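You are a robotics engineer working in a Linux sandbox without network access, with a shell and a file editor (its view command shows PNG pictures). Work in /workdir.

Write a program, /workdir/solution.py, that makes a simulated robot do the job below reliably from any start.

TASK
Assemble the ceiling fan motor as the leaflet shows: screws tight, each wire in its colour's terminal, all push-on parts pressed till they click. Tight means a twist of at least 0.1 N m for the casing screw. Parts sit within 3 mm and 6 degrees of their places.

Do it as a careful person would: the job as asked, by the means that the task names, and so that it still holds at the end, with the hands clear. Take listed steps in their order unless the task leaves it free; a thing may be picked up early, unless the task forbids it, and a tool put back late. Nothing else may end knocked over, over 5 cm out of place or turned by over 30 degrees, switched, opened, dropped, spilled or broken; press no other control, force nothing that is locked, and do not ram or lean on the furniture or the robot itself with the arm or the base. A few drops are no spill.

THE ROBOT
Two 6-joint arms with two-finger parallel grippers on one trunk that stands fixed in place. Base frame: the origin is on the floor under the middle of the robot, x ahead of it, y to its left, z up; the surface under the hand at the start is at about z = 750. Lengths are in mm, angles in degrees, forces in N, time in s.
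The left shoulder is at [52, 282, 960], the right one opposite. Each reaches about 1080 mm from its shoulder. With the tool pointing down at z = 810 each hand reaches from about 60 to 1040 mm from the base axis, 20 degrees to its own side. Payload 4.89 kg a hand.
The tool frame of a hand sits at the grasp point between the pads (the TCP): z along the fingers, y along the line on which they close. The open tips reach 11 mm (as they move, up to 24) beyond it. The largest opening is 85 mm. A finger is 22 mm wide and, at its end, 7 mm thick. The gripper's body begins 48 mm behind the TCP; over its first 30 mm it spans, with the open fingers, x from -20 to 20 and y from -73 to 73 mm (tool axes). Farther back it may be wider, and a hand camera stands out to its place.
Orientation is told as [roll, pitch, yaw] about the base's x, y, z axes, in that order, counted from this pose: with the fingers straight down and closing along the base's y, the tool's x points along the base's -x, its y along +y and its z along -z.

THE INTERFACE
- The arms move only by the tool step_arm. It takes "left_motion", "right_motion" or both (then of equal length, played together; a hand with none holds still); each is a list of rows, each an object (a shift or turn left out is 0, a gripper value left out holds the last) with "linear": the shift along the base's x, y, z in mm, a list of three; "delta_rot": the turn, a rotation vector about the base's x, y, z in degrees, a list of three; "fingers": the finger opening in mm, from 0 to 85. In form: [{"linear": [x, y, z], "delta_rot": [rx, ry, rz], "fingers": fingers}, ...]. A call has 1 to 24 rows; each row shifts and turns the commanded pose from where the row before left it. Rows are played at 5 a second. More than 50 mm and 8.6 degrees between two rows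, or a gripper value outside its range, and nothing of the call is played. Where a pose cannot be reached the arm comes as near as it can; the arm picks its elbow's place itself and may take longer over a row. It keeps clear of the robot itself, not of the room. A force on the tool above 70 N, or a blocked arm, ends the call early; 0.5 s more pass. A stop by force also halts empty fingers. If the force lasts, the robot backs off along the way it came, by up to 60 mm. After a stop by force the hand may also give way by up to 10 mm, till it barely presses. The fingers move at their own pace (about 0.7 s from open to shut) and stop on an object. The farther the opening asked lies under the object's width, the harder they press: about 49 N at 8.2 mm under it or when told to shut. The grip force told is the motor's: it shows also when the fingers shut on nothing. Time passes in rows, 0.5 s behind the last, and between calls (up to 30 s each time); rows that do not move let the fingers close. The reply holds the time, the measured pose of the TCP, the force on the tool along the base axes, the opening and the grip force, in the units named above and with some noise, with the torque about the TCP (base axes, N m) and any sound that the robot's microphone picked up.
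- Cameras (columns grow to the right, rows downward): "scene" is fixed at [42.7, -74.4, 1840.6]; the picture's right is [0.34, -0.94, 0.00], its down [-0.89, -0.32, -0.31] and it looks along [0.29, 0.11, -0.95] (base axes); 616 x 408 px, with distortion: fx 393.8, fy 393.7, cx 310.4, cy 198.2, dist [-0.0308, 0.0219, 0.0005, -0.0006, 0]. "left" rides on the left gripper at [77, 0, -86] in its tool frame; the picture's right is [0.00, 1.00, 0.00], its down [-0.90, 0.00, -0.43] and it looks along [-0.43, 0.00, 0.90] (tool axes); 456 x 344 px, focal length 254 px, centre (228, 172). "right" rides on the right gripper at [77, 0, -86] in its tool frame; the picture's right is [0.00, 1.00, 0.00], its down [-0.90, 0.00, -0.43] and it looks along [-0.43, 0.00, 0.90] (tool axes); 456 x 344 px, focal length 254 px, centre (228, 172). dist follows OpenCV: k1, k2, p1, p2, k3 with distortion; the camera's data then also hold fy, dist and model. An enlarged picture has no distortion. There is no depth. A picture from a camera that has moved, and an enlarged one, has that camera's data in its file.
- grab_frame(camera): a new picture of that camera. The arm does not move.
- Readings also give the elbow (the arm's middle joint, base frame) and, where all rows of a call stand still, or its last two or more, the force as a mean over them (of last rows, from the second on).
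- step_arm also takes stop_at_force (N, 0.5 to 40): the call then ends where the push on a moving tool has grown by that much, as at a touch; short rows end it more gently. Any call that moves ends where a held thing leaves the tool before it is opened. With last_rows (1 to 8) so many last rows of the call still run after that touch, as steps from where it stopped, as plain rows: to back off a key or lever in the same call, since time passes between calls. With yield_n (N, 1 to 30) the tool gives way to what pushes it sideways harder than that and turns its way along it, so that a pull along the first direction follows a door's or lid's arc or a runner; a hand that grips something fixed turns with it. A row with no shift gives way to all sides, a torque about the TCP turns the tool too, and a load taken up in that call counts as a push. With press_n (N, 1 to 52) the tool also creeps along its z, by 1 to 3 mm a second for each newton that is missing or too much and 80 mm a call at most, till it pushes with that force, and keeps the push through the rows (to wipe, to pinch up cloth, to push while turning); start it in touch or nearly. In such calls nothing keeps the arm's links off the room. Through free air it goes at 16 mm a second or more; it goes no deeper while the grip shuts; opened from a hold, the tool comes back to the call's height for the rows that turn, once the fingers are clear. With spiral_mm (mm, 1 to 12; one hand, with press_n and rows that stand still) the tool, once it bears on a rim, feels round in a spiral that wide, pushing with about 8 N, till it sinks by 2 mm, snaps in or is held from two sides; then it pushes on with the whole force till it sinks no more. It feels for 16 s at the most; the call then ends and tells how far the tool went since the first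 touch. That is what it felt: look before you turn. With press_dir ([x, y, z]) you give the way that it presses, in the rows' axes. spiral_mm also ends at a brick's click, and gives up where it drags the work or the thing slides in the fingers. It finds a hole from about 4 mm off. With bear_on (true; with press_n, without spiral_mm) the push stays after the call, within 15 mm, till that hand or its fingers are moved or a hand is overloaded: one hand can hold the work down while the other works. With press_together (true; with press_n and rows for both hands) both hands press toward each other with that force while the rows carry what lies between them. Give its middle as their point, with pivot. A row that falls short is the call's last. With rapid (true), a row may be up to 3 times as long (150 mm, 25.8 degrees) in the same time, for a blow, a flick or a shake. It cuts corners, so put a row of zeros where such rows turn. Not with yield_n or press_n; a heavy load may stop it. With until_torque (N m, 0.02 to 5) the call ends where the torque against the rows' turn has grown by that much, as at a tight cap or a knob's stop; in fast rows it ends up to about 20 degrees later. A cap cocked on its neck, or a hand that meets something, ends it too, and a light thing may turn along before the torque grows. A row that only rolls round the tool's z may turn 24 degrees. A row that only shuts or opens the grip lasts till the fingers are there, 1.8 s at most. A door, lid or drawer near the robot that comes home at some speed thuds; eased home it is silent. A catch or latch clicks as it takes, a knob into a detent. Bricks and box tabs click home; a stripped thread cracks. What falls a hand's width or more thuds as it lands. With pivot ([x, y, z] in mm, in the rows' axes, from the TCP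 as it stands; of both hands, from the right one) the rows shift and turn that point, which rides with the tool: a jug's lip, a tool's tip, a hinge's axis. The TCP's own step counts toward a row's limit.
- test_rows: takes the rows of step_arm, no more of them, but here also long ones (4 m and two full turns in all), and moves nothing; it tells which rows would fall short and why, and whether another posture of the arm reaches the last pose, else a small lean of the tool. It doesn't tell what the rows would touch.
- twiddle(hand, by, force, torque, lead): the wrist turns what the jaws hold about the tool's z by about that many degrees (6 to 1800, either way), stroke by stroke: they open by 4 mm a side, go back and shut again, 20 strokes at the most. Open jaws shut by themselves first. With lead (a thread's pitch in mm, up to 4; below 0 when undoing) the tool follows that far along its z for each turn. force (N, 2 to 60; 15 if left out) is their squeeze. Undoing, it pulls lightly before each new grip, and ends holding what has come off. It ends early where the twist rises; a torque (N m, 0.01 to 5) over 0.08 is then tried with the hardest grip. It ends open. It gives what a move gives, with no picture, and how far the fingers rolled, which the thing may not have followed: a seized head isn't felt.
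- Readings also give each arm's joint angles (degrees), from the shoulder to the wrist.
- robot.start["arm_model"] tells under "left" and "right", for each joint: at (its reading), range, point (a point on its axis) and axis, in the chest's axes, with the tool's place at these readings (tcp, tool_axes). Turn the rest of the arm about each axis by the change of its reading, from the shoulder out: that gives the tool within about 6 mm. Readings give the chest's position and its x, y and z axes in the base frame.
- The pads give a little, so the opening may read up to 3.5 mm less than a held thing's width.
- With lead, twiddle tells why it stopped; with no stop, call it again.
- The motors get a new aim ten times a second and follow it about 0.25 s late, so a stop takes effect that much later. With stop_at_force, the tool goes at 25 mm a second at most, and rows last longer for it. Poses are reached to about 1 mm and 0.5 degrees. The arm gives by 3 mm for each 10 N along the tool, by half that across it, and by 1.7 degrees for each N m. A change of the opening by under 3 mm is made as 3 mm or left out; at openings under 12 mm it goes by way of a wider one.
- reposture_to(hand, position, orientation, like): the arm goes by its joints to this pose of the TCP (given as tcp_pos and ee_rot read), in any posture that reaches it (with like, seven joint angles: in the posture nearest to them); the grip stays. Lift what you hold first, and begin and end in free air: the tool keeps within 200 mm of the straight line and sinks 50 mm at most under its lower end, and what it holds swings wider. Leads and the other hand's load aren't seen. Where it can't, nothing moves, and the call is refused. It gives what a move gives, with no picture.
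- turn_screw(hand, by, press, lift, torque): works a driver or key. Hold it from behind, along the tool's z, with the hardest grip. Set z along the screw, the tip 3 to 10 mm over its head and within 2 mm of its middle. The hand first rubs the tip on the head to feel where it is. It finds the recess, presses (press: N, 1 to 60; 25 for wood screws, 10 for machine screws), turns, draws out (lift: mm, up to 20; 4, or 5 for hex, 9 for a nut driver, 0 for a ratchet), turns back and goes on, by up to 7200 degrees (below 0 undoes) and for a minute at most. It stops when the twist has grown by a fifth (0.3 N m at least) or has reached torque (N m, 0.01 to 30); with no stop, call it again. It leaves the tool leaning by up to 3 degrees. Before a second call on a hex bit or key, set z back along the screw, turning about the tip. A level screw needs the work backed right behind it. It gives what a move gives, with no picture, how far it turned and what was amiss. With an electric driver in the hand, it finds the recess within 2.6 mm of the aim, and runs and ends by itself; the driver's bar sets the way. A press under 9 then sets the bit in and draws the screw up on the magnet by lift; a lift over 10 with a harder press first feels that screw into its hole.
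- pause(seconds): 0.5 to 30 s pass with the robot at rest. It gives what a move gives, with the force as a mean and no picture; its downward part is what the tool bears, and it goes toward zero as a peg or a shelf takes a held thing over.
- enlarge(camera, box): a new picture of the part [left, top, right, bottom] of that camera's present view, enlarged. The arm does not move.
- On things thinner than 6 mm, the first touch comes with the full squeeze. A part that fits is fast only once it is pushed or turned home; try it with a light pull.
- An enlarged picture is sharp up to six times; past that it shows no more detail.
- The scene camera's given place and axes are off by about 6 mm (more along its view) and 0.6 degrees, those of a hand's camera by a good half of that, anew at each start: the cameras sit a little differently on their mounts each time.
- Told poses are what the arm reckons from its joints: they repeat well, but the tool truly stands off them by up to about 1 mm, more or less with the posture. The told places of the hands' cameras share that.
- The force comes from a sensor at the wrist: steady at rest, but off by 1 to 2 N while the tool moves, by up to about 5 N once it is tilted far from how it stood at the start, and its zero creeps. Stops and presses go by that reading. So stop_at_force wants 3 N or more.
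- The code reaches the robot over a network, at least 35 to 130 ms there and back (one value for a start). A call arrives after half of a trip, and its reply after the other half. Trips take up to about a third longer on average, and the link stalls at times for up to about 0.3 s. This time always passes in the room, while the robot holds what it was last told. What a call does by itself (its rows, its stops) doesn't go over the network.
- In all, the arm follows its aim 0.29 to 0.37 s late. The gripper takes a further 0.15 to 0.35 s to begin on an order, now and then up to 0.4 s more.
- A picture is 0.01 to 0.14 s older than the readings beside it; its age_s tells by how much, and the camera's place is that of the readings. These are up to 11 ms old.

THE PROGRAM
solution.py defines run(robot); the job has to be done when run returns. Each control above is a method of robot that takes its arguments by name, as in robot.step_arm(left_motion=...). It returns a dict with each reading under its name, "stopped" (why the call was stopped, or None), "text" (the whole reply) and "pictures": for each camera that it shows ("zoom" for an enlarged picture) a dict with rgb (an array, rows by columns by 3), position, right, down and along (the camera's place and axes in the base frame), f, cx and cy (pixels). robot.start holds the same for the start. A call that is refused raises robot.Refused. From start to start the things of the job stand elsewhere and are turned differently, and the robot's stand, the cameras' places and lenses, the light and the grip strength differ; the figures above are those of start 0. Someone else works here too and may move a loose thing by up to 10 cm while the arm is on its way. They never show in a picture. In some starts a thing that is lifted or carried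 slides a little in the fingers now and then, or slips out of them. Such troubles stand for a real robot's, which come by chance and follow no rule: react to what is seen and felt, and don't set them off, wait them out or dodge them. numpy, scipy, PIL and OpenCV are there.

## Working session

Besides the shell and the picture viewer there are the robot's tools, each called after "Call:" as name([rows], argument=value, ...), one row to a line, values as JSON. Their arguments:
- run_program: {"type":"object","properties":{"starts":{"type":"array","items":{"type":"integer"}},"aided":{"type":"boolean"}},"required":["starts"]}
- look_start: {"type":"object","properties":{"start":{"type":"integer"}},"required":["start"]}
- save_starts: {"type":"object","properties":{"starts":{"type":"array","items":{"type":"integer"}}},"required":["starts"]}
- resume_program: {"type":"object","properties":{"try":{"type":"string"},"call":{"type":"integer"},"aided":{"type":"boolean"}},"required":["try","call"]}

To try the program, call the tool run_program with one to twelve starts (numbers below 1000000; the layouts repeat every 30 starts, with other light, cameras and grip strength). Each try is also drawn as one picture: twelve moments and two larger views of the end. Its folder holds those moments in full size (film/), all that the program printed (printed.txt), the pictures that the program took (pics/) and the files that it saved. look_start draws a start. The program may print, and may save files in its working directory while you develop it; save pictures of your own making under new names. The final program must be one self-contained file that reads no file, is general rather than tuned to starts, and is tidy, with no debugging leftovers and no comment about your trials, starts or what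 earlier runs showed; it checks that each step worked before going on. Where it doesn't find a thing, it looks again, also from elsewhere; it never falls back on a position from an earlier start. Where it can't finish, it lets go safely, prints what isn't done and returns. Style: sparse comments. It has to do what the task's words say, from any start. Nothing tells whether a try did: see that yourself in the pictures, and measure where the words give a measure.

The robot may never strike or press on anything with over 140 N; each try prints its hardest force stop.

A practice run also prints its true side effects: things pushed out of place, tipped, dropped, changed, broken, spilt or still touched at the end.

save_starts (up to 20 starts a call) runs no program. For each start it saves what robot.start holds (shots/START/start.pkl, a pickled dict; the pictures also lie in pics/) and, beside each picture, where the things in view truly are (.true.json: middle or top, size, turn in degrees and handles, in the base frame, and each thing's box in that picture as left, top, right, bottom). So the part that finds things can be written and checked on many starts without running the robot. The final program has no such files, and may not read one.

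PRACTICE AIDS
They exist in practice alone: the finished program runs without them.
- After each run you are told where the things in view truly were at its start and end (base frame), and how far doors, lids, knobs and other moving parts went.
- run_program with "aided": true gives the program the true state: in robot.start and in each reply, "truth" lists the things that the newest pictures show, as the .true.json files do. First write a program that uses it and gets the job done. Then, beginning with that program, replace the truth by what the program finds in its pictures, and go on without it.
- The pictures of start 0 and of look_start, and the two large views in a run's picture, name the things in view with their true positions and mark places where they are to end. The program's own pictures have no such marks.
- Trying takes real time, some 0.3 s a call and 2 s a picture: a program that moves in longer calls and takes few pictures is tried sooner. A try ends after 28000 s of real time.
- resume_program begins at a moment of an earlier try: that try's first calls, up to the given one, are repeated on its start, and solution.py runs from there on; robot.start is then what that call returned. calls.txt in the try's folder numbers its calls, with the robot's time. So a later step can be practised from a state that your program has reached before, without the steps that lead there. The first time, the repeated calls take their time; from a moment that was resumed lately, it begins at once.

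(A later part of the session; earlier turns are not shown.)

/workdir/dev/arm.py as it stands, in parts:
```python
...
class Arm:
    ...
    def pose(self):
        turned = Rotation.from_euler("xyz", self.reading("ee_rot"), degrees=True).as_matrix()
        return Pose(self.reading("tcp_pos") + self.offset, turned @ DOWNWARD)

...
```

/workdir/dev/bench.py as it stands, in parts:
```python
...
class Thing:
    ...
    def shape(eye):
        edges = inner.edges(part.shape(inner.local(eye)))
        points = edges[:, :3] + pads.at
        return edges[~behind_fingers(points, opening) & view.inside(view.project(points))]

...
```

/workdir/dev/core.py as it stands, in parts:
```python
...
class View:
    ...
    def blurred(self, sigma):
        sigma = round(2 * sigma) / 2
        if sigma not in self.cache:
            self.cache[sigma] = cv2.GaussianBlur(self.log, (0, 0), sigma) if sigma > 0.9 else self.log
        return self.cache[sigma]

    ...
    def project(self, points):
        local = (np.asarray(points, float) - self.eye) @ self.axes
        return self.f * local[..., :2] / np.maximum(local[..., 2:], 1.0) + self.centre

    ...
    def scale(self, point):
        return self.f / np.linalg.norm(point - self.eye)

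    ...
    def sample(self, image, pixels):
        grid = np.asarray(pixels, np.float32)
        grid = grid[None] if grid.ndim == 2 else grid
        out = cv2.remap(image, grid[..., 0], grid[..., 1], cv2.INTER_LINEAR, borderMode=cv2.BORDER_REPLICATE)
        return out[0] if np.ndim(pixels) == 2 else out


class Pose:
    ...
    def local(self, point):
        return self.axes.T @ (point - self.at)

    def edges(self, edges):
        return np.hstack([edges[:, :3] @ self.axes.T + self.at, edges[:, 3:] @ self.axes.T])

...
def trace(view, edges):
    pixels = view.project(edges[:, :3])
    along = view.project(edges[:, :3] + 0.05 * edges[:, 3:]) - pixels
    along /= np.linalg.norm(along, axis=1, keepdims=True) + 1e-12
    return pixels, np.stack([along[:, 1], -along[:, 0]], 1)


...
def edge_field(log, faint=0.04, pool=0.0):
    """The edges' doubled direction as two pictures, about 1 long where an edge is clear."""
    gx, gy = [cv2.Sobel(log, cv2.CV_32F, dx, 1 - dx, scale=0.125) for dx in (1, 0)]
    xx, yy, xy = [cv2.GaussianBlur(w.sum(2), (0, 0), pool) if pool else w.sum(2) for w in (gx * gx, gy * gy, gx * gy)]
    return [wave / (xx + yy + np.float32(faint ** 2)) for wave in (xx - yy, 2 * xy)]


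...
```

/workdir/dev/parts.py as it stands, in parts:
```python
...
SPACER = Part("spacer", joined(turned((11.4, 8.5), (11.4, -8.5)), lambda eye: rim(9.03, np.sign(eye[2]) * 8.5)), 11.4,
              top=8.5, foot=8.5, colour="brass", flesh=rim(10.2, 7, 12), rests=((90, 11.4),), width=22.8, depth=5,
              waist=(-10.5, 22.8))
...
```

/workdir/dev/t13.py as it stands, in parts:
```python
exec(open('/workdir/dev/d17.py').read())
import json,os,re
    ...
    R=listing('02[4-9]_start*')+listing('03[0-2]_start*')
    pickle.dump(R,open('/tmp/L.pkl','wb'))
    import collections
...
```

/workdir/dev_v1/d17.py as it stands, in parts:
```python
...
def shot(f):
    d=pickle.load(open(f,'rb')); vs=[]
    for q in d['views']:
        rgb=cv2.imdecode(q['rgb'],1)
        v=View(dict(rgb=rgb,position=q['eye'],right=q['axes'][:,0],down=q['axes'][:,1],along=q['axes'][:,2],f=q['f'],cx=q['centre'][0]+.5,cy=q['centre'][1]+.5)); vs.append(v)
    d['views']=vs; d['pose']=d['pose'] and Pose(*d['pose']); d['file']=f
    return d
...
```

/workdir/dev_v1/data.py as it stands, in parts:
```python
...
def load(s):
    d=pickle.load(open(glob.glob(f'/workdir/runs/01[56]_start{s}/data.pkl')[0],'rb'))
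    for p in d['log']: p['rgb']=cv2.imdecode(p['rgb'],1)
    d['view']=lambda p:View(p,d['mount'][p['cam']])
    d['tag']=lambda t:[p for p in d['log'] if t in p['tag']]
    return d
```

View /workdir/m.png

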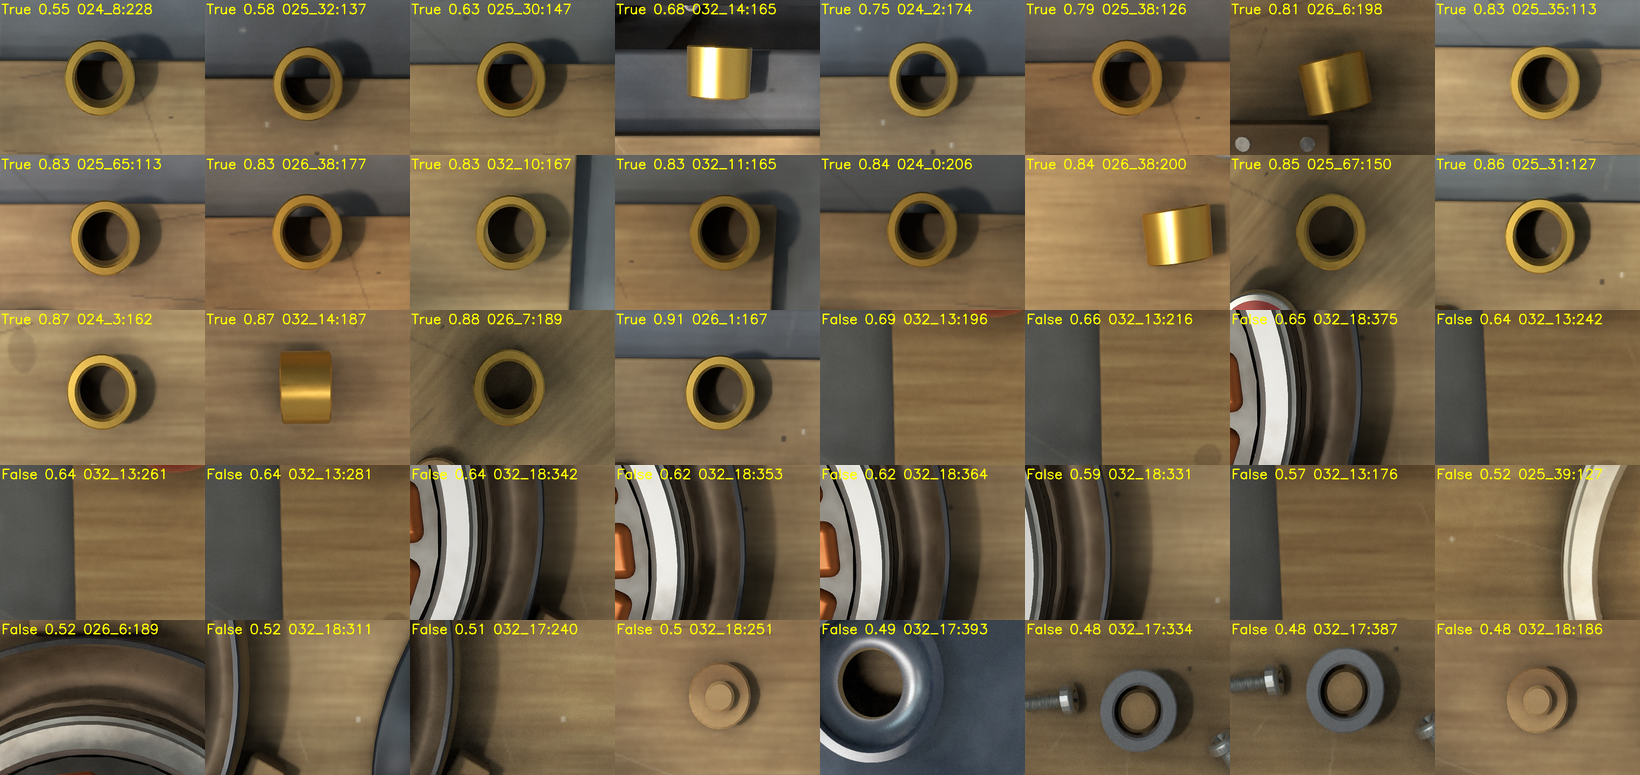

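```bash
cd /workdir && cat > dev/t14.py <<'E'
exec(open('/workdir/dev/d17.py').read())
R=pickle.load(open('/tmp/L.pkl','rb'))
def sides(part,pose,v):
    e=pose.edges(part.shape(pose.local(v.eye))); px,n=trace(v,e); ang=2*np.arctan2(n[:,1],n[:,0])
    c,s=[v.sample(w,px) for w in edge_field(v.blurred(0.5*(0.3+part.extent/110)*v.scale(pose.at)))]
    a=c*np.cos(ang)+s*np.sin(ang)
    out=[]
    for d in np.radians(np.arange(0,360,45)):
        w=np.maximum(np.cos(ang-d),0)
        if w.mean()>0.1: out.append((a*w).sum()/w.sum())
    return a.mean(),min(out)
rows=[]
for part,ok,f,sc in R:
    if part!='spacer' or (not ok and sc<0.4): continue
    d=shot(f); p=d['pose']; o=[]
    for v in d['views']:
        bg=v.log[...,2]-v.log[...,1]; px=v.project(p.edges(SPACER.flesh)[:,:3])
        o.append((np.median(v.sample(bg,px)),np.percentile(bg,25),np.median(v.sample(v.log[...,0]-v.log[...,1],px)),*sides(SPACER,p,v)))
    rows.append((ok,f[14:],p.tilt,*np.mean(o,0)))
for ok in (True,False):
    A=np.array([r[3:] for r in rows if r[0]==ok]); A=np.c_[A,A[:,0]-A[:,1]]
    print(ok,len(A),'bg,p25,rg,mean,worst,rel');print(np.percentile(A,[0,5,50,95,100],axis=0).round(2))
E
python3 dev/t14.py
```

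```text
True 35 bg,p25,rg,mean,worst,rel
[[-0.84 -0.41  0.07  0.66  0.55 -0.48]
 [-0.75 -0.38  0.09  0.77  0.64 -0.45]
 [-0.59 -0.32  0.12  0.87  0.81 -0.27]
 [-0.38 -0.24  0.24  0.93  0.9  -0.08]
 [-0.37 -0.2   0.3   0.95  0.91 -0.05]]
False 36 bg,p25,rg,mean,worst,rel
[[-0.39 -0.4  -0.    0.19 -0.34 -0.07]
 [-0.38 -0.39  0.04  0.21 -0.32 -0.04]
 [-0.27 -0.31  0.15  0.37  0.12  0.03]
 [-0.09 -0.27  0.21  0.6   0.29  0.19]
 [ 0.01  0.08  0.22  0.62  0.4   0.22]]
```

```bash
cd /workdir; wc -l dev/*.py | tail -40; cat dev/core.py
```

```text
    53 dev/e3.py
    12 dev/e4.py
    77 dev/e5.py
     8 dev/e6.py
    36 dev/e7.py
    80 dev/geo.py
    19 dev/insp.py
   434 dev/job.py
    35 dev/lib0.py
    14 dev/main.py
    10 dev/mv.py
   216 dev/parts.py
    48 dev/setup.py
     6 dev/sub.py
    26 dev/t1.py
    10 dev/t10.py
    21 dev/t11.py
    11 dev/t12.py
    31 dev/t13.py
    22 dev/t14.py
    31 dev/t2.py
     9 dev/t3.py
    20 dev/t4.py
    18 dev/t5.py
    19 dev/t6.py
    23 dev/t7.py
    23 dev/t8.py
    18 dev/t9.py
    30 dev/util.py
    10 dev/vv.py
   344 dev/work.py
    45 dev/x1.py
    53 dev/x2.py
    40 dev/x3.py
    30 dev/x4.py
    24 dev/x5.py
    17 dev/x6.py
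    12 dev/x7.py
    23 dev/x8.py
  2911 total
import re
from dataclasses import dataclass, replace
from typing import Callable

import cv2
import numpy as np
from scipy.optimize import least_squares
from scipy.spatial.transform import Rotation

UP = np.array([0.0, 0.0, 1.0])
DOWNWARD = np.diag([-1.0, 1.0, -1.0])

# Bounds on the logarithms of red over green, blue over green, and brightness against the picture's.
COLOURS = {
    "red": ((0.35, 9), (-0.35, 9), (-9, 9)),
    "blue": ((-9, 0), (0.24, 9), (-9, 9)),
    "brass": ((-0.2, 0.4), (-9, -0.12), (-9, 9)),
    "copper": ((0.3, 9), (-9, -0.25), (-9, 9)),
    "grey": ((-0.15, 0.13), (-0.18, 0.2), (-1.0, 9)),
    "black": ((-0.25, 0.25), (-0.3, 0.25), (-9, -0.4)),
}


def vec(*values):
    return np.array(values, float)


def unit(v):
    return np.asarray(v, float) / np.linalg.norm(v)


def turn(rotvec):
    return Rotation.from_rotvec(np.radians(rotvec)).as_matrix()


def turn_y(deg):
    return turn([0, deg, 0])


def turn_z(deg):
    return turn([0, 0, deg])


def rotvec(matrix):
    return np.degrees(Rotation.from_matrix(matrix).as_rotvec())


def turn_onto(a, b):
    """The smallest rotation that takes direction a to direction b."""
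    axis = np.cross(unit(a), unit(b))
    size = np.linalg.norm(axis)
    return turn(axis / max(size, 1e-9) * np.degrees(np.arctan2(size, unit(a) @ unit(b))))


def wrap(deg, period=360.0):
    return (deg + period / 2) % period - period / 2


def bearing(v):
    return float(np.degrees(np.arctan2(v[1], v[0])))


def heading(deg):
    return vec(np.cos(np.radians(deg)), np.sin(np.radians(deg)), 0)


def flat(v):
    return float(np.hypot(v[0], v[1]))


class View:
    """A picture with its camera; mount is the camera's correction (shift, turn) in its own axes."""

    def __init__(self, picture, mount=np.zeros(6), offset=np.zeros(3)):
        self.rgb = np.asarray(picture["rgb"], np.float32)[..., :3]
        self.told = (np.array(picture["position"], float) + offset,
                     np.array([picture["right"], picture["down"], picture["along"]], float).T)
        self.f = float(picture["f"])
        self.centre = vec(picture["cx"], picture["cy"]) - 0.5
        self.size = vec(self.rgb.shape[1], self.rgb.shape[0])
        self.log = np.log(cv2.GaussianBlur(self.rgb, (0, 0), 0.8) + 12)
        self.eye = self.told[0] + self.told[1] @ mount[:3]
        self.axes = self.told[1] @ turn(mount[3:])
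        self.cache = {}

    def rebase(self, frame):
        self.eye, self.axes = frame.local(self.eye), frame.axes.T @ self.axes
        return self

    def blurred(self, sigma):
        sigma = round(2 * sigma) / 2
        if sigma not in self.cache:
            self.cache[sigma] = cv2.GaussianBlur(self.log, (0, 0), sigma) if sigma > 0.9 else self.log
        return self.cache[sigma]

    def mask(self, colour):
        if colour not in self.cache:
            red, green, blue = np.moveaxis(self.log, 2, 0)
            tones = np.dstack([red - green, blue - green, green - np.percentile(green, 65)])
            low, high = np.array(COLOURS[colour]).T
            self.cache[colour] = np.all((tones > low) & (tones < high), axis=2).astype(np.float32)
        return self.cache[colour]

    def project(self, points):
        local = (np.asarray(points, float) - self.eye) @ self.axes
        return self.f * local[..., :2] / np.maximum(local[..., 2:], 1.0) + self.centre

    def ray(self, pixel):
        return unit(self.axes @ np.append((np.asarray(pixel) - self.centre) / self.f, 1))

    def on_level(self, pixel, z):
        ray = self.ray(pixel)
        return self.eye + ray * (z - self.eye[2]) / ray[2]

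    def scale(self, point):
        return self.f / np.linalg.norm(point - self.eye)

    def inside(self, pixels, margin=2):
        return np.all((pixels >= margin) & (pixels <= self.size - 1 - margin), axis=-1)

    def sample(self, image, pixels):
        grid = np.asarray(pixels, np.float32)
        grid = grid[None] if grid.ndim == 2 else grid
        out = cv2.remap(image, grid[..., 0], grid[..., 1], cv2.INTER_LINEAR, borderMode=cv2.BORDER_REPLICATE)
        return out[0] if np.ndim(pixels) == 2 else out


class Pose:
    def __init__(self, at, axes=np.eye(3)):
        self.at, self.axes = np.array(at, float), np.array(axes, float)

    @property
    def axis(self):
        return self.axes[:, 2]

    @property
    def tilt(self):
        return float(np.degrees(np.arccos(np.clip(self.axes[2, 2], -1, 1))))

    @property
    def yaw(self):
        return bearing((turn_onto(self.axis, UP) @ self.axes)[:, 0])

    def point(self, *local):
        return self.at + self.axes @ vec(*local)

    def local(self, point):
        return self.axes.T @ (point - self.at)

    def edges(self, edges):
        return np.hstack([edges[:, :3] @ self.axes.T + self.at, edges[:, 3:] @ self.axes.T])

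    def shifted(self, shift):
        return Pose(self.at + shift, self.axes)

    def nudged(self, change):
        return Pose(self.at + change[:3], turn(change[3:]) @ self.axes)

    def inverse(self):
        return Pose(-self.axes.T @ self.at, self.axes.T)

    def __matmul__(self, other):
        return Pose(self.point(*other.at), self.axes @ other.axes)


# A shape maps the eye's place to the edges seen from there: rows of point and tangent, in the part's axes.

def rim(radius, z=0.0, count=60, arc=(0, 360), at=(0, 0)):
    a = np.radians(arc[0] + (np.arange(count) + 0.5) * (arc[1] - arc[0]) / count)
    c, s, zero = np.cos(a), np.sin(a), np.zeros(count)
    return np.stack([at[0] + radius * c, at[1] + radius * s, z + zero, -s, c, zero], 1)


def line(a, b, count=12):
    a, b = np.asarray(a, float), np.asarray(b, float)
    t = (np.arange(count)[:, None] + 0.5) / count
    return np.hstack([a + t * (b - a), np.tile(unit(b - a), (count, 1))])


def turned(*corners, step=1.0, bands=()):
    """A solid of revolution from its (radius, z) corners, top first; bands are heights where its colour changes."""
    r, z = np.array([(0, corners[0][1]), *corners, (0, corners[-1][1])], float).T
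    dr, dz = np.diff(r), np.diff(z)
    sharp = np.abs(wrap(np.degrees(np.diff(np.arctan2(dz, dr))))) > 40
    circles = [rim(radius, height, int(np.ceil(6.3 * radius / step))) for radius, height in corners]
    strides = np.geomspace(0.4, 1.5 * (z[0] - z[-1]), 16)[:, None, None]

    def facing(points, i, eye):
        sight = eye - points
        outward = (sight[:, :2] * points[:, :2]).sum(1) / np.linalg.norm(points[:, :2], axis=1)
        return dr[i] * sight[:, 2] - dz[i] * outward > 0

    def shape(eye):
        edges = []
        for i, circle in enumerate(circles):
            above, below = facing(circle[:, :3], i, eye), facing(circle[:, :3], i + 1, eye)
            edges.append(circle[above | below if sharp[i] or z[i + 1] in bands else above ^ below])
        for i in np.flatnonzero(dz):
            cosine = (r[i] + dr[i] / dz[i] * (eye[2] - z[i])) / max(flat(eye), 1e-6)
            for side in (-1, 1) if abs(cosine) < 1 else ():
                spoke = heading(bearing(eye) + side * np.degrees(np.arccos(cosine)))
                ends = [r[k] * spoke + z[k] * UP for k in (i, i + 1)]
                edges.append(line(*ends, int(np.ceil(-dz[i] / step * flat(eye) / np.linalg.norm(eye)))))
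        edges = np.vstack(edges)
        sight = eye - edges[:, :3]
        along = edges[:, :3] + strides * sight / np.linalg.norm(sight, axis=1, keepdims=True)
        buried = np.linalg.norm(along[..., :2], axis=2) < np.interp(-along[..., 2], -z, r, 0, 0) - 0.15
        return edges[~buried.any(0)]

    return shape


def frame(low, high, z):
    corners = [(low[0], low[1], z), (high[0], low[1], z), (high[0], high[1], z), (low[0], high[1], z)]
    return np.vstack([line(a, b, int(flat(np.subtract(b, a)))) for a, b in zip(corners, corners[1:] + corners[:1])])


def fixed(*pieces):
    edges = np.vstack(pieces)
    return lambda eye: edges


def rims(*circles):
    return fixed(*[rim(radius, z) for radius, z in circles])


def joined(*shapes):
    return lambda eye: np.vstack([shape(eye) for shape in shapes])


def thrice(*pieces):
    return fixed(*[Pose(np.zeros(3), turn_z(angle)).edges(np.vstack(pieces)) for angle in (0, 120, 240)])


def trace(view, edges):
    pixels = view.project(edges[:, :3])
    along = view.project(edges[:, :3] + 0.05 * edges[:, 3:]) - pixels
    along /= np.linalg.norm(along, axis=1, keepdims=True) + 1e-12
    return pixels, np.stack([along[:, 1], -along[:, 0]], 1)


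def nearest_edges(view, edges, reach):
    """For each model point, the picture's edge within reach (pixels) across it, and how clear it is."""
    pixels, normals = trace(view, edges)
    offsets = np.arange(-np.ceil(reach) - 1.5, np.ceil(reach) + 1.6, 0.5)
    strip = view.sample(view.log, pixels[:, None] + offsets[None, :, None] * normals[:, None])
    slope = np.linalg.norm(strip[:, 2:] - strip[:, :-2], axis=2)
    offsets = offsets[1:-1]
    peak = (slope[:, 1:-1] >= slope[:, :-2]) & (slope[:, 1:-1] >= slope[:, 2:])
    merit = peak * np.sqrt(slope[:, 1:-1]) * np.exp(-(offsets[1:-1] / reach) ** 2)
    rows, best = np.arange(len(pixels)), merit.argmax(1) + 1
    before, at, after = slope[rows, best - 1], slope[rows, best], slope[rows, best + 1]
    shift = np.clip(0.25 * (after - before) / np.maximum(2 * at - before - after, 1e-6), -0.5, 0.5)
    weight = at ** 2 / (at ** 2 + 0.03 ** 2) * (merit.max(1) > 0) * view.inside(pixels)
    return pixels + (offsets[best] + shift)[:, None] * normals, normals, weight


def fit_pose(shape, guess, views, spread, reaches, start=np.zeros(6)):
    """Moves the shape onto the views' edges; spread is the trust in the guess (mm, degrees, base axes).
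    Returns the pose and, for the worst view, the share of the shape's edges that were met."""
    change, spread = np.array(start), np.asarray(spread, float)
    for reach in reaches:
        pose = guess.nudged(change)
        seen = []
        for view in views:
            edges, scale = shape(pose.local(view.eye)), view.scale(pose.at)
            window = max(2.0, reach * scale)
            seen.append((view, edges, scale, window, *nearest_edges(view, pose.edges(edges), window)))

        def misses(trial):
            moved = guess.nudged(trial)
            return [((view.project(edges[:, :3] @ moved.axes.T + moved.at) - at) * normal).sum(1) / (0.3 * window)
                    for view, edges, _, window, at, normal, _ in seen]

        clarity = np.concatenate([entry[-1] for entry in seen])
        for _ in range(4):
            miss = np.concatenate(misses(change))
            slopes = np.stack([(np.concatenate(misses(change + 0.01 * e)) - miss) / 0.01 for e in np.eye(6)], 1)
            weighted = slopes.T * (0.25 * clarity / (1 + miss ** 2))
            change -= np.linalg.solve(weighted @ slopes + np.diag(spread ** -2), weighted @ miss + change / spread ** 2)
    shares = [np.mean(weight * (np.abs(miss) * 0.3 * window < max(0.9, 0.3 * scale)))
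              for miss, (_, _, scale, window, _, _, weight) in zip(misses(change), seen)]
    return guess.nudged(change), float(min(shares))


def edge_field(log, faint=0.04, pool=0.0):
    """The edges' doubled direction as two pictures, about 1 long where an edge is clear."""
    gx, gy = [cv2.Sobel(log, cv2.CV_32F, dx, 1 - dx, scale=0.125) for dx in (1, 0)]
    xx, yy, xy = [cv2.GaussianBlur(w.sum(2), (0, 0), pool) if pool else w.sum(2) for w in (gx * gx, gy * gy, gx * gy)]
    return [wave / (xx + yy + np.float32(faint ** 2)) for wave in (xx - yy, 2 * xy)]


def likely_changes(shape, guess, view, spread, blur, count=12000):
    """The few changes of the pose, out of many scattered by spread, that suit the view's edges best."""
    edges = guess.edges(shape(guess.local(view.eye)))
    edges = edges[np.linspace(0, len(edges) - 1, 120).astype(int)]
    angle = 2 * np.arctan2(*trace(view, edges)[1].T[::-1])
    draws = np.random.default_rng(0).standard_t(4, (count, 6))
    changes = draws * spread
    turns = Rotation.from_rotvec(changes[:, 3:], degrees=True).as_matrix()
    pixels = view.project((edges[:, :3] - guess.at) @ turns.transpose(0, 2, 1) + guess.at + changes[:, None, :3])
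    cosine, sine = [view.sample(wave, pixels) for wave in edge_field(view.blurred(blur * view.scale(guess.at)))]
    score = (cosine * np.cos(angle) + sine * np.sin(angle)).mean(1) - 0.01 * np.log1p(draws ** 2).sum(1)
    best = []
    for i in np.argsort(-score)[:600]:
        if all(np.abs(pixels[i] - pixels[k]).mean() > 0.6 * blur * view.scale(guess.at) for k in best):
            best.append(i)
    return changes[best[:12]]


class Sheet:
    """A view redrawn on the xy plane of a pose, half (mm) to each side, for matching a part by edge direction."""

    def __init__(self, view, part, plane, half, grain):
        self.view, self.part, self.plane, self.grain = view, part, plane, grain
        self.middle = int(np.ceil((half + 1.2 * part.extent) / grain))
        pixels, scale = self.grid(1), view.scale(plane.at)
        valid = view.inside(pixels, 3)
        self.field = [wave * valid for wave in edge_field(view.sample(view.blurred(0.5 * grain * scale), pixels))]
        self.coloured = view.sample(view.mask(part.colour), pixels) * valid if part.colour else None
        self.distance = grain * np.hypot(*(np.indices(valid.shape) - self.middle))
        self.ripples = None
        if part.texture and scale > 4:
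            detail = view.sample(view.log - view.blurred(0.3 * scale), self.grid(3))
            self.ripples = [wave[::3, ::3] * valid for wave in edge_field(detail, 0.008, 1.5 / grain)]

    def grid(self, fine):
        x, y = np.meshgrid(*[np.arange(-self.middle * fine, self.middle * fine + 1) * self.grain / fine] * 2)
        return self.view.project(self.plane.at + np.dstack([x, y]) @ self.plane.axes[:, :2].T)

    def spot(self, row, column):
        return self.plane.point((column - self.middle) * self.grain, (row - self.middle) * self.grain, 0)

    def cast(self, points):
        eye, local = self.plane.local(self.view.eye), (points - self.plane.at) @ self.plane.axes
        return (eye[:2] + (local[:, :2] - eye[:2]) * eye[2] / (eye[2] - local[:, 2:])) / self.grain

    @staticmethod
    def gather(image, cells, weights):
        size = int(np.abs(cells).max()) + 2
        stencil = np.zeros((2 * size + 1, 2 * size + 1), np.float32)
        low, part = np.floor(cells).astype(int) + size, cells - np.floor(cells)
        for dx, dy in ((0, 0), (0, 1), (1, 0), (1, 1)):
            share = np.abs(1 - dx - part[:, 0]) * np.abs(1 - dy - part[:, 1]) / len(cells)
            np.add.at(stencil, (low[:, 1] + dy, low[:, 0] + dx), share * weights)
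        return cv2.filter2D(image, -1, stencil, borderType=cv2.BORDER_CONSTANT)

    def agreement(self, field, edges):
        cells = self.cast(edges[:, :3])
        along = self.cast(edges[:, :3] + 0.05 * edges[:, 3:]) - cells
        angle = 2 * np.arctan2(along[:, 1], along[:, 0])
        return -self.gather(field[0], cells, np.cos(angle)) - self.gather(field[1], cells, np.sin(angle))

    def match(self, pose):
        """For each cell, how well the part fits when the pose is shifted from the plane's origin to that cell."""
        eye = pose.local(self.view.eye)
        score = self.agreement(self.field, pose.edges(self.part.shape(eye)))
        if self.ripples:
            share = 0.4 * np.clip(2 * flat(eye) / np.linalg.norm(eye) - 0.8, 0, 1)
            score += share * self.agreement(self.ripples, pose.edges(self.part.texture(eye)))
        if self.coloured is not None:
            cover = self.gather(self.coloured, self.cast(pose.edges(self.part.flesh)[:, :3]), 1.0)
            score *= np.clip(0.2 + 1.3 * cover, 0, 1)
        return score

    def best(self, pose, radius):
        score = np.where(self.distance <= radius, self.match(pose), -1)
        return Pose(self.spot(*np.unravel_index(score.argmax(), score.shape)), pose.axes), float(score.max())


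def search(part, guess, view, radius, grain, depths=(0.0,), turns=(0.0,), normal=UP):
    """The best match of the part within radius of the guess, trying shifts along the line of sight and turns."""
    sight = unit(guess.at - view.eye)
    hits = []
    for depth in depths:
        plane = Pose(guess.at + depth * sight, turn_onto(UP, normal))
        sheet = Sheet(view, part, plane, radius, grain)
        hits += [sheet.best(Pose(plane.at, turn(angle * normal) @ guess.axes), radius) for angle in turns]
    return max(hits, key=lambda hit: hit[1])
```

```bash
cd /workdir; cat dev/parts.py
```

```text
@dataclass(eq=False)
class Part:
    """A thing's looks and measures in its own axes: z up as it is fitted, from -foot to top."""

    name: str
    shape: Callable
    radius: float
    top: float = 0.0
    foot: float = 0.0
    colour: str = None
    flesh: np.ndarray = None  # points that show the colour
    texture: Callable = None  # a shape of edges whose direction alone is sure
    period: float = 0.0  # the turn after which it looks the same; 0 if it is round
    rests: tuple = ()  # the ways it may lie: tilt, and height of its origin
    width: float = 0.0  # between the pads
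    depth: float = 0.0  # of the finger tips below its top
    aside: float = 0.0  # of its axis from the pads' middle, along the tool's x
    waist: tuple = ()  # where along it the pads go when it lies, and its width there
    squeeze: float = 99.0  # how far under its width the fingers are sent

    @property
    def extent(self):
        return max(self.radius, self.top, self.foot)

    def reaches(self, *sizes):
        return np.array(sizes) * (0.6 + self.extent / 70)

    def turns(self, tilt, grain):
        lever = self.radius if self.period else max(self.top, self.foot, self.radius) * np.sin(np.radians(tilt))
        period = self.period if self.period and not tilt else 360
        return np.linspace(0, period, max(1, int(np.radians(period) * lever / (2.6 * grain))), endpoint=False)


TABLE_DROP, TABLE_FRONT = 12.0, -235.0
BOLT_CIRCLE = 87.0
CUP_AT = vec(0, 34, 0)
TERMINAL_AT = {"red": vec(-16, -30, 0), "blue": vec(0, -30, 0), "black": vec(16, -30, 0)}
SLOTS = thrice(rim(3.7, 0, 12, (0, 180), (BOLT_CIRCLE, 2.5)), rim(3.7, 0, 12, (180, 360), (BOLT_CIRCLE, -2.5)))
SHAFT = turned((6.35, 97.8), (7.95, 95.8), (7.95, 3.3), (12.25, 3.3), (12.25, 0), step=2)


def thread(eye):
    return np.vstack([rim(2.85, z, 3, (bearing(eye) - 45, bearing(eye) + 45)) for z in range(-9, 4)])


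def round_shaft(part):
    """The part without the edges that the shaft hides."""
    def shape(eye):
        edges, toward = part.shape(eye), heading(bearing(eye))
        return edges[(edges[:, :3] @ toward > 0) | (np.abs(edges[:, :3] @ np.cross(UP, toward)) > 9)]

    return replace(part, shape=shape)


SHAFT_TOP = Part("shaft", turned((6.35, 0), (7.95, -2), (7.95, -14), step=0.7), 8, foot=14)
SCREW_HOLE = Part("screw hole", rims((2.65, 0)), 2.7)
SCREW_HEAD = Part("screw head", turned((3.6, 0), (5.46, -1.8), (5.46, -5), step=0.4), 5.5, foot=5)
BIT = Part("bit", turned((3, 15.5), (3, 4), (0.7, 0), step=0.5), 3, top=15.5, colour="black", flesh=line([0, 0, 3], [0, 0, 13]))
SEAT = Part("bearing seat", rims((19.0, 0), (17.1, 0)), 19)
CASING_RIM = Part(
    "casing rim", joined(rims((95.65, 19)), thrice(rim(7, 19, 20, at=(BOLT_CIRCLE, 0)), rim(2.65, 19, 12, at=(BOLT_CIRCLE, 0)))),
    96, top=19, foot=11, period=120)
LOWER_CASING = replace(CASING_RIM, name="lower casing", shape=joined(CASING_RIM.shape, SEAT.shape, rims((75.2, 3), (64.6, -1))))
RED_BEARING = Part("red bearing", rims((15.55, 0), (13.47, 0), (8.68, 0), (6.6, 0), (5.9, -0.75)), 16, foot=10,
                   colour="red", flesh=rim(11, 0, 12), width=32, depth=5)
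BLUE_BEARING = Part("blue bearing", rims((17.05, 0), (15, 0), (11.07, 0), (9, 0), (8.3, -0.8)), 17.5, foot=11,
                    colour="blue", flesh=rim(13, 0, 12), width=35, depth=5)
ROTOR = Part("rotor", rims((72.15, 0), (64.6, 0), (74.35, -4), (62.4, -3.5)), 74.4, foot=20.5,
             colour="grey", flesh=rim(68.5, 0, 24), width=12.4, depth=16)
STATOR = Part("stator", joined(rims((61.1, 0), (55.9, 1), (44.2, 1), (6.35, 97.8)), SHAFT), 61, top=97.8, foot=23.2,
              colour="copper", flesh=rim(50, 1, 40), rests=((10.5, 21),), width=16, depth=45)
SPACER = Part("spacer", joined(turned((11.4, 8.5), (11.4, -8.5)), lambda eye: rim(9.03, np.sign(eye[2]) * 8.5)), 11.4,
              top=8.5, foot=8.5, colour="brass", flesh=rim(10.2, 7, 12), rests=((90, 11.4),), width=22.8, depth=5,
              waist=(-10.5, 22.8))
UPPER_CASING = Part(
    "upper casing", joined(rims((101.25, 0), (56.9, 25.9), (21.82, 38.5), (18.13, 39.15), (9.04, 32.3)), SLOTS),
    101.3, top=39.2, foot=4.3, colour="black", flesh=rim(45, 28, 24), period=120, width=43.5, depth=8)
SCREW = Part("screw", turned((3.6, 10.3), (5.46, 8.5), (5.46, 5.3), (2.85, 5.3), (2.85, -9.3), (2, -10.4), step=0.6),
             5.5, top=10.3, foot=10.4, colour="grey", flesh=line([0, 0, -8], [0, 0, 9], 8), rests=((80, 0), (55, 4), (30, 4)),
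             texture=thread, width=11, depth=5.5, aside=-4, waist=(-9.5, 5.7))
COLLAR = Part("stop collar", rims((13, -0.6), (8.95, 0), (8.27, -1.2)), 13, foot=10,
              colour="grey", flesh=rim(11, 0, 12), width=25.5, depth=8)
HOLDER = Part(
    "terminal holder", fixed(rim(11.8, 0, 40), rim(8.07, 0, 30), *[rim(r, -0.2, 50, at=CUP_AT) for r in (16.6, 15.1)],
                             *[rim(r, -0.45, int(4 * r), at=at) for at in TERMINAL_AT.values() for r in (6.7, 3.23)],
                             frame((-24, -37), (24, -23), -1.15)),
    51, foot=18, colour="blue", flesh=rim(4.5, 0, 8, at=TERMINAL_AT["blue"]), period=360, width=23.5, depth=13)
CAPACITOR = Part("capacitor", turned((13.55, 23), (13.55, -21.1), (11.45, -23), step=1.5), 13.6, top=23, foot=23,
                 colour="grey", flesh=line([0, 0, -20], [0, 0, 20], 8), rests=((90, 13.5),), width=27, depth=17,
                 waist=(-9, 27))
WIRES = {
    colour: Part(f"{colour} wire", turned((1.4, 38.7), (1.4, 0), (2.83, 0), (3.6, -0.6), (3.6, -18), step=0.8), 3.6,
                 top=38.7, foot=28, colour=colour, flesh=np.vstack([rim(2.3, z, 4) for z in (-11, -6, -1)]), rests=((90, 3.6),),
                 width=7.3, depth=49, waist=(-24, 7.3))
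    for colour in TERMINAL_AT}
CAP = Part("rubber cap", turned((10, 0), (11.95, -2.2), (12, -17)), 12, foot=17,
           colour="black", flesh=rim(10, -3, 12), rests=((90, 12),), width=24, depth=7, waist=(-21, 24), squeeze=3.5)
DRIVER = Part(
    "screwdriver", turned((6, 102), (12.2, 98.5), (15.6, 92), (15.8, 89), (15.8, 44), (14, 34), (12.2, 24.5), (12.6, 10),
                          (12.1, 3), (7, 0), (3, 0), (3, -86.5), (3, -98), (0.7, -102), step=2, bands=(89, 24.5, -86.5)),
    16, top=102, foot=102, colour="red", flesh=line([0, 0, 4], [0, 0, 20], 6), rests=((85.5, 11),), width=31.5,
    depth=48, waist=(16, 24.8))

# The most distinctive first: each one found rules out its place for the rest.
PARTS = [BLUE_BEARING, RED_BEARING, HOLDER, UPPER_CASING, STATOR, DRIVER, ROTOR, COLLAR, CAPACITOR, SPACER, CAP,
         *WIRES.values(), SCREW]


def postures(part):
    return ((0, part.foot), *part.rests)


def outline(part, pose):
    """Upright cylinders that hold the part: top middle and radius."""
    if part is STATOR:
        return [(pose.point(0, 0, 8), 63), (pose.point(0, 0, 50), 10), (pose.point(0, 0, part.top), 10)]
    if part is UPPER_CASING:
        return [(pose.at, 102), (pose.point(0, 0, 27), 79), (pose.point(0, 0, part.top), 22)]
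    if part is HOLDER:
        return [(pose.at, 13), (pose.point(*CUP_AT), 17), *[(pose.point(*at), 10) for at in TERMINAL_AT.values()]]
    if pose.tilt < 20:
        return [(pose.point(0, 0, part.top), part.radius)]
    heights = np.linspace(-part.foot, part.top, int((part.top + part.foot) / max(part.radius, 6)) + 2)
    sizes = np.where((heights < -5) & (part is DRIVER), 5, part.radius)
    inward = np.clip(heights, 0.5 * sizes - part.foot, part.top - 0.5 * sizes)
    return [(pose.point(0, 0, z) + size * UP, size) for z, size in zip(inward, sizes)]


def open_ground(view, board, cylinders):
    """Where the view shows the table or the board rather than one of the cylinders."""
    def paint(points, value):
        cv2.fillConvexPoly(mask, cv2.convexHull(np.clip(view.project(points), -5e3, 5e3).astype(np.int32)), value)

    mask = np.zeros(view.rgb.shape[:2], np.float32)
    below = board.local(view.eye)
    paint([board.point(np.clip(below[0] + x, TABLE_FRONT + 4, 260), np.clip(below[1] + y, -580, 580), -TABLE_DROP)
           for x in (-300, 300) for y in (-400, 400)], 1.0)
    for top, radius in cylinders:
        if flat(top - view.eye) < 500:
            paint(np.vstack([rim(radius + 2, z, 16, at=top)[:, :3] for z in (board.at[2], top[2])]), 0.0)
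    return mask


def spot(part, views, board, cylinders):
    """Places in far views that look like the part, the likeliest first."""
    grain = max(0.9, part.extent / 30)
    knots = []
    for view in views:
        scale = view.f / (view.eye[2] - board.at[2])
        window = (int(2 * min(part.extent, 3 * part.radius) * scale) + 1,) * 2
        ground = open_ground(view, board, cylinders)
        a, b = [wave * ground for wave in edge_field(view.blurred(0.5 * grain * scale))]
        roundness = cv2.blur(np.hypot(a, b), window) - np.hypot(cv2.blur(a, window), cv2.blur(b, window))
        interest = roundness * np.minimum(cv2.blur(view.mask(part.colour) * ground, window), 0.15) * ground
        for _ in range(12):
            _, value, _, pixel = cv2.minMaxLoc(interest)
            cv2.circle(interest, pixel, int(0.7 * window[0]), 0.0, -1)
            knots.append((value, view, pixel))
    found = []
    for value, view, pixel in sorted(knots, key=lambda knot: -knot[0])[:36 if part.colour == "grey" else 12]:
        for tilt, height in postures(part) if value > 0 else ():
            guess = Pose(view.on_level(pixel, board.at[2] + height), turn_y(tilt))
            found.append(search(part, guess, view, 0.8 * part.extent + 3, grain, turns=part.turns(tilt, grain)))
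    places = []
    for pose, score in sorted(found, key=lambda entry: -entry[1]):
        if score > 0.2 and board.local(pose.at)[0] > TABLE_FRONT + 2 and all(flat(pose.at - other.at) > 0.7 * part.extent + 8 for other, _ in places):
            places.append((pose, score))
    return places


def crossing(part, guess, views, radius):
    """Where the lines of sight to the part meet, and how well it matched in the worst view."""
    normal, moment, scores = np.zeros((3, 3)), np.zeros(3), []
    for view in views:
        seen, score = search(part, guess, view, radius, 0.3 + part.extent / 110, normal=unit(view.eye - guess.at) if part is BIT else UP)
        sight = unit(seen.at - view.eye)
        across = np.eye(3) - np.outer(sight, sight)
        normal, moment, scores = normal + across, moment + across @ view.eye, scores + [score]
    return np.linalg.solve(normal + 1e-3 * np.eye(3), moment + 1e-3 * guess.at), min(scores)


def pin_down(part, guess, views, radius=5.0, play=2.0):
    """The part's pose from two views and a guess that is good to radius (mm) and play (degrees); and the fit's quality."""
    spin = play if part.period or guess.tilt > 5 else 0.01
    start = Pose(crossing(part, guess, views, radius)[0], guess.axes)
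    return fit_pose(part.shape, start, views, (2, 2, 3, play, play, spin), part.reaches(2.0, 1.2, 0.7, 0.5))


def likeness(part, pose, views, share):
    """A fit's merit: its edges' direction and place, and the colour in the view with the least glare."""
    direction = np.mean([search(replace(part, colour=None), pose, view, 0, 0.3 + part.extent / 110)[1] for view in views])
    cover = max(view.sample(view.mask(part.colour), view.project(pose.edges(part.flesh)[:, :3])).mean()
                for view in views) if part.colour else 1
    return float((direction + share) / 2 * min(1, 0.2 + 1.6 * cover))


def identify(part, views, near, level, radius):
    """The part's pose in two close views, whichever way it lies on about that level; and how well it matches."""
    grain = 0.35 + part.extent / 70
    sight = unit(near - views[0].eye)
    guesses = []
    for tilt, height in postures(part):
        plane = Pose(near + sight * (level + height - near[2]) / sight[2])
        sheets = [Sheet(view, part, plane, radius + 6, grain) for view in views]
        for angle in np.arange(0, 120, 1.5) if part.period == 120 else part.turns(tilt, grain):
            pose = Pose(plane.at, turn_z(angle) @ turn_y(tilt))
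            hits = [sheet.best(pose, radius + 6 * i) for i, sheet in enumerate(sheets)]
            guesses.append((hits[0][1] + hits[1][1], hits[0][0]))
    fits = []
    for _, pose in sorted(guesses, key=lambda guess: -guess[0])[:6]:
        for reach in (12, 2):
            pose, share = pin_down(part, pose, views, reach, 8 if pose.tilt > 5 else 2)
        fits.append((pose, likeness(part, pose, views, share)))
    return max(fits, key=lambda fit: fit[1])
```

```bash
cd /workdir; cat dev/arm.py
```

```text
CAMERA_AT = vec(77, 0, -86)
CAMERA_LEAN = 25.55
CAMERA_AXES = np.array([[0, 1, 0], turn_y(-CAMERA_LEAN) @ [-1, 0, 0], turn_y(-CAMERA_LEAN) @ [0, 0, 1]]).T


class Trouble(Exception):
    """A step did not work out and may be tried again."""


class Miss(Trouble):
    """A trouble that leaves the held thing well in the hand."""


class Stuck(Exception):
    """The job cannot go on."""


def tool(yaw=0.0, lean=0.0):
    """Tool axes; with lean > 0 the fingers point forward (along yaw) and the camera's side is low."""
    return turn_z(yaw) @ turn_y(-lean) @ DOWNWARD


def swing_and_yaw(axes):
    swing = turn_onto(-UP, axes[:, 2])
    return rotvec(swing), bearing(-(swing.T @ axes)[:, 0])


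def between(a, b, t):
    """A tool pose on the way from a to b; the wrist unwinds rather than taking the short way round."""
    (swing0, yaw0), (swing1, yaw1) = swing_and_yaw(a.axes), swing_and_yaw(b.axes)
    return Pose(a.at + t * (b.at - a.at), turn(swing0 + t * (swing1 - swing0)) @ tool(yaw0 + t * (yaw1 - yaw0)))


def stages(a, b, pace):
    """Tool poses after a up to b, at most pace (mm) and one row's turn apart."""
    marks = [between(a, b, t).axes for t in np.linspace(0, 1, 5)]
    angle = 4 * max(np.linalg.norm(rotvec(q @ p.T)) for p, q in zip(marks, marks[1:]))
    count = int(np.ceil(max(np.linalg.norm(b.at - a.at) / pace, angle / 8.0) - 1e-3))
    return [between(a, b, (i + 1) / count) for i in range(count)]


def rows_through(poses, fingers=None):
    rows = [{} if a is b else {"linear": (b.at - a.at).tolist(), "delta_rot": rotvec(b.axes @ a.axes.T).tolist()}
            for a, b in zip(poses, poses[1:])]
    if fingers is not None:
        rows[0]["fingers"] = float(fingers)
    return rows


def tip_reach(opening):
    """How far the finger tips reach beyond the TCP."""
    return float(np.interp(opening, [0, 10, 22, 32, 42, 60, 72, 85], [24.1, 24.4, 24.1, 23.4, 22.4, 19.1, 15.8, 11]))


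class Link:
    """The robot and its latest reply."""

    def __init__(self, robot):
        self.robot, self.reply = robot, robot.start
        self.clicks = 0

    def call(self, name, **arguments):
        self.reply = getattr(self.robot, name)(**arguments)
        self.clicks += bool(re.search("heard:.*(snap|click)", self.reply["text"]))
        return self.reply


class Arm:
    def __init__(self, link, side):
        self.link, self.side = link, side
        self.sign = 1 if side == "left" else -1
        self.base = vec(60, 420 * self.sign, 0)
        self.mount, self.offset = np.zeros(6), np.zeros(3)
        self.load, self.held_width = None, 0.0

    def reading(self, name):
        return self.link.reply[f"{self.side}_{name}"]

    @property
    def pose(self):
        turned = Rotation.from_euler("xyz", self.reading("ee_rot"), degrees=True).as_matrix()
        return Pose(self.reading("tcp_pos") + self.offset, turned @ DOWNWARD)

    @property
    def yaw(self):
        return swing_and_yaw(self.pose.axes)[1]

    @property
    def opening(self):
        return float(self.reading("opening"))

    @property
    def wrist(self):
        return float(self.reading("joint angles")[-1])

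    @property
    def twist(self):
        return float(self.reading("ft_torque")[2])

    @property
    def bearing_down(self):
        return float(self.reading("force")[2])

    @property
    def gripping(self):
        return self.reading("gripper_force") > 2 and self.opening > max(1.0, 0.4 * self.held_width)

    @property
    def carried(self):
        return self.pose @ self.load.pose

    @property
    def holds_by_top(self):
        return self.load.pose.axis[2] < -0.7

    def cramped_at(self, point):
        """Whether the point lies close before the other arm's shoulder."""
        return point[0] < 330 and point[1] * self.sign < -100

    def play(self, rows, **options):
        return self.link.call("step_arm", **{f"{self.side}_motion": rows}, **options)

    def move(self, *goals, pace=45.0, fingers=None, rest=0, **options):
        """Moves through the goals; tells whether no call was stopped."""
        poses = [self.pose]
        for goal in goals:
            poses += stages(poses[-1], goal, pace)
        rows = rows_through(poses + poses[-1:] * max(rest, len(poses) == 1), fingers)
        return not any(self.play(rows[i:i + 24], **options)["stopped"] for i in range(0, len(rows), 24))

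    def shift(self, by, **options):
        return self.move(self.pose.shifted(by), **options)

    def settle(self, goal):
        for _ in range(2):
            if np.linalg.norm(self.pose.at - goal.at) > 0.45 or np.linalg.norm(rotvec(goal.axes @ self.pose.axes.T)) > 0.3:
                self.move(goal, pace=15, rest=1)

    def reaches(self, goals, fingers=None):
        poses = [self.pose]
        for goal in goals:
            poses += [between(poses[-1], goal, 0.5), goal]
        return "short" not in self.link.robot.test_rows(**{f"{self.side}_motion": rows_through(poses, fingers)})["text"]

    def roll(self, degrees, about=(0, 0, 0), pace=23.0, **options):
        """Turns the tool round its own z, through the point about (tool axes), counter-clockwise seen from above."""
        count = max(1, int(np.ceil(abs(degrees) / pace)))
        rows = [{"delta_rot": (-degrees / count * self.pose.axis).tolist()} for _ in range(count)]
        if np.any(about):
            options["pivot"] = (self.pose.axes @ vec(*about[:2], 0)).tolist()
        return self.play(rows + [{}] * 2, **options)

    def grip(self, opening):
        self.play([{"fingers": float(opening)}])

    def touch(self, goal, force=5.0, pace=2.0):
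        """Moves toward the goal until something is felt; tells whether it was."""
        return not self.move(goal, pace=pace, stop_at_force=force)

    def press(self, force, rows=4, **options):
        return self.play([{}] * rows, press_n=force, **options)

    def picture(self):
        return View(self.link.robot.grab_frame(camera=self.side)["pictures"][self.side], self.mount, self.offset)

    def enlarged(self, middle, half_height):
        half = vec(456 / 344, 1) * np.clip(half_height, 24, 171)
        middle = np.clip(middle, half, vec(456, 344) - half)
        box = [float(v) for v in (*(middle - half), *(middle + half))]
        return View(self.link.robot.enlarge(camera=self.side, box=box)["pictures"]["zoom"], self.mount, self.offset)

    def close_up(self, point, height):
        """An enlarged picture that covers height (mm) around the point."""
        local = turn(self.mount[3:]).T @ (CAMERA_AXES.T @ (self.pose.local(point) - CAMERA_AT) - self.mount[:3])
        distance = np.linalg.norm(local)
        return self.enlarged(vec(228, 172) + 253.5 * local[:2] / local[2], 127 * height * distance ** 0.5 / local[2] ** 1.5)


def viewpoint(point, distance, yaw=0.0, lean=0.0, slant=CAMERA_LEAN):
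    """The tool pose that shows the point from that distance, slant degrees off the tool's axis."""
    axes = tool(yaw, lean)
    return Pose(point - axes @ (CAMERA_AT + distance * turn_y(-slant) @ UP), axes)
```

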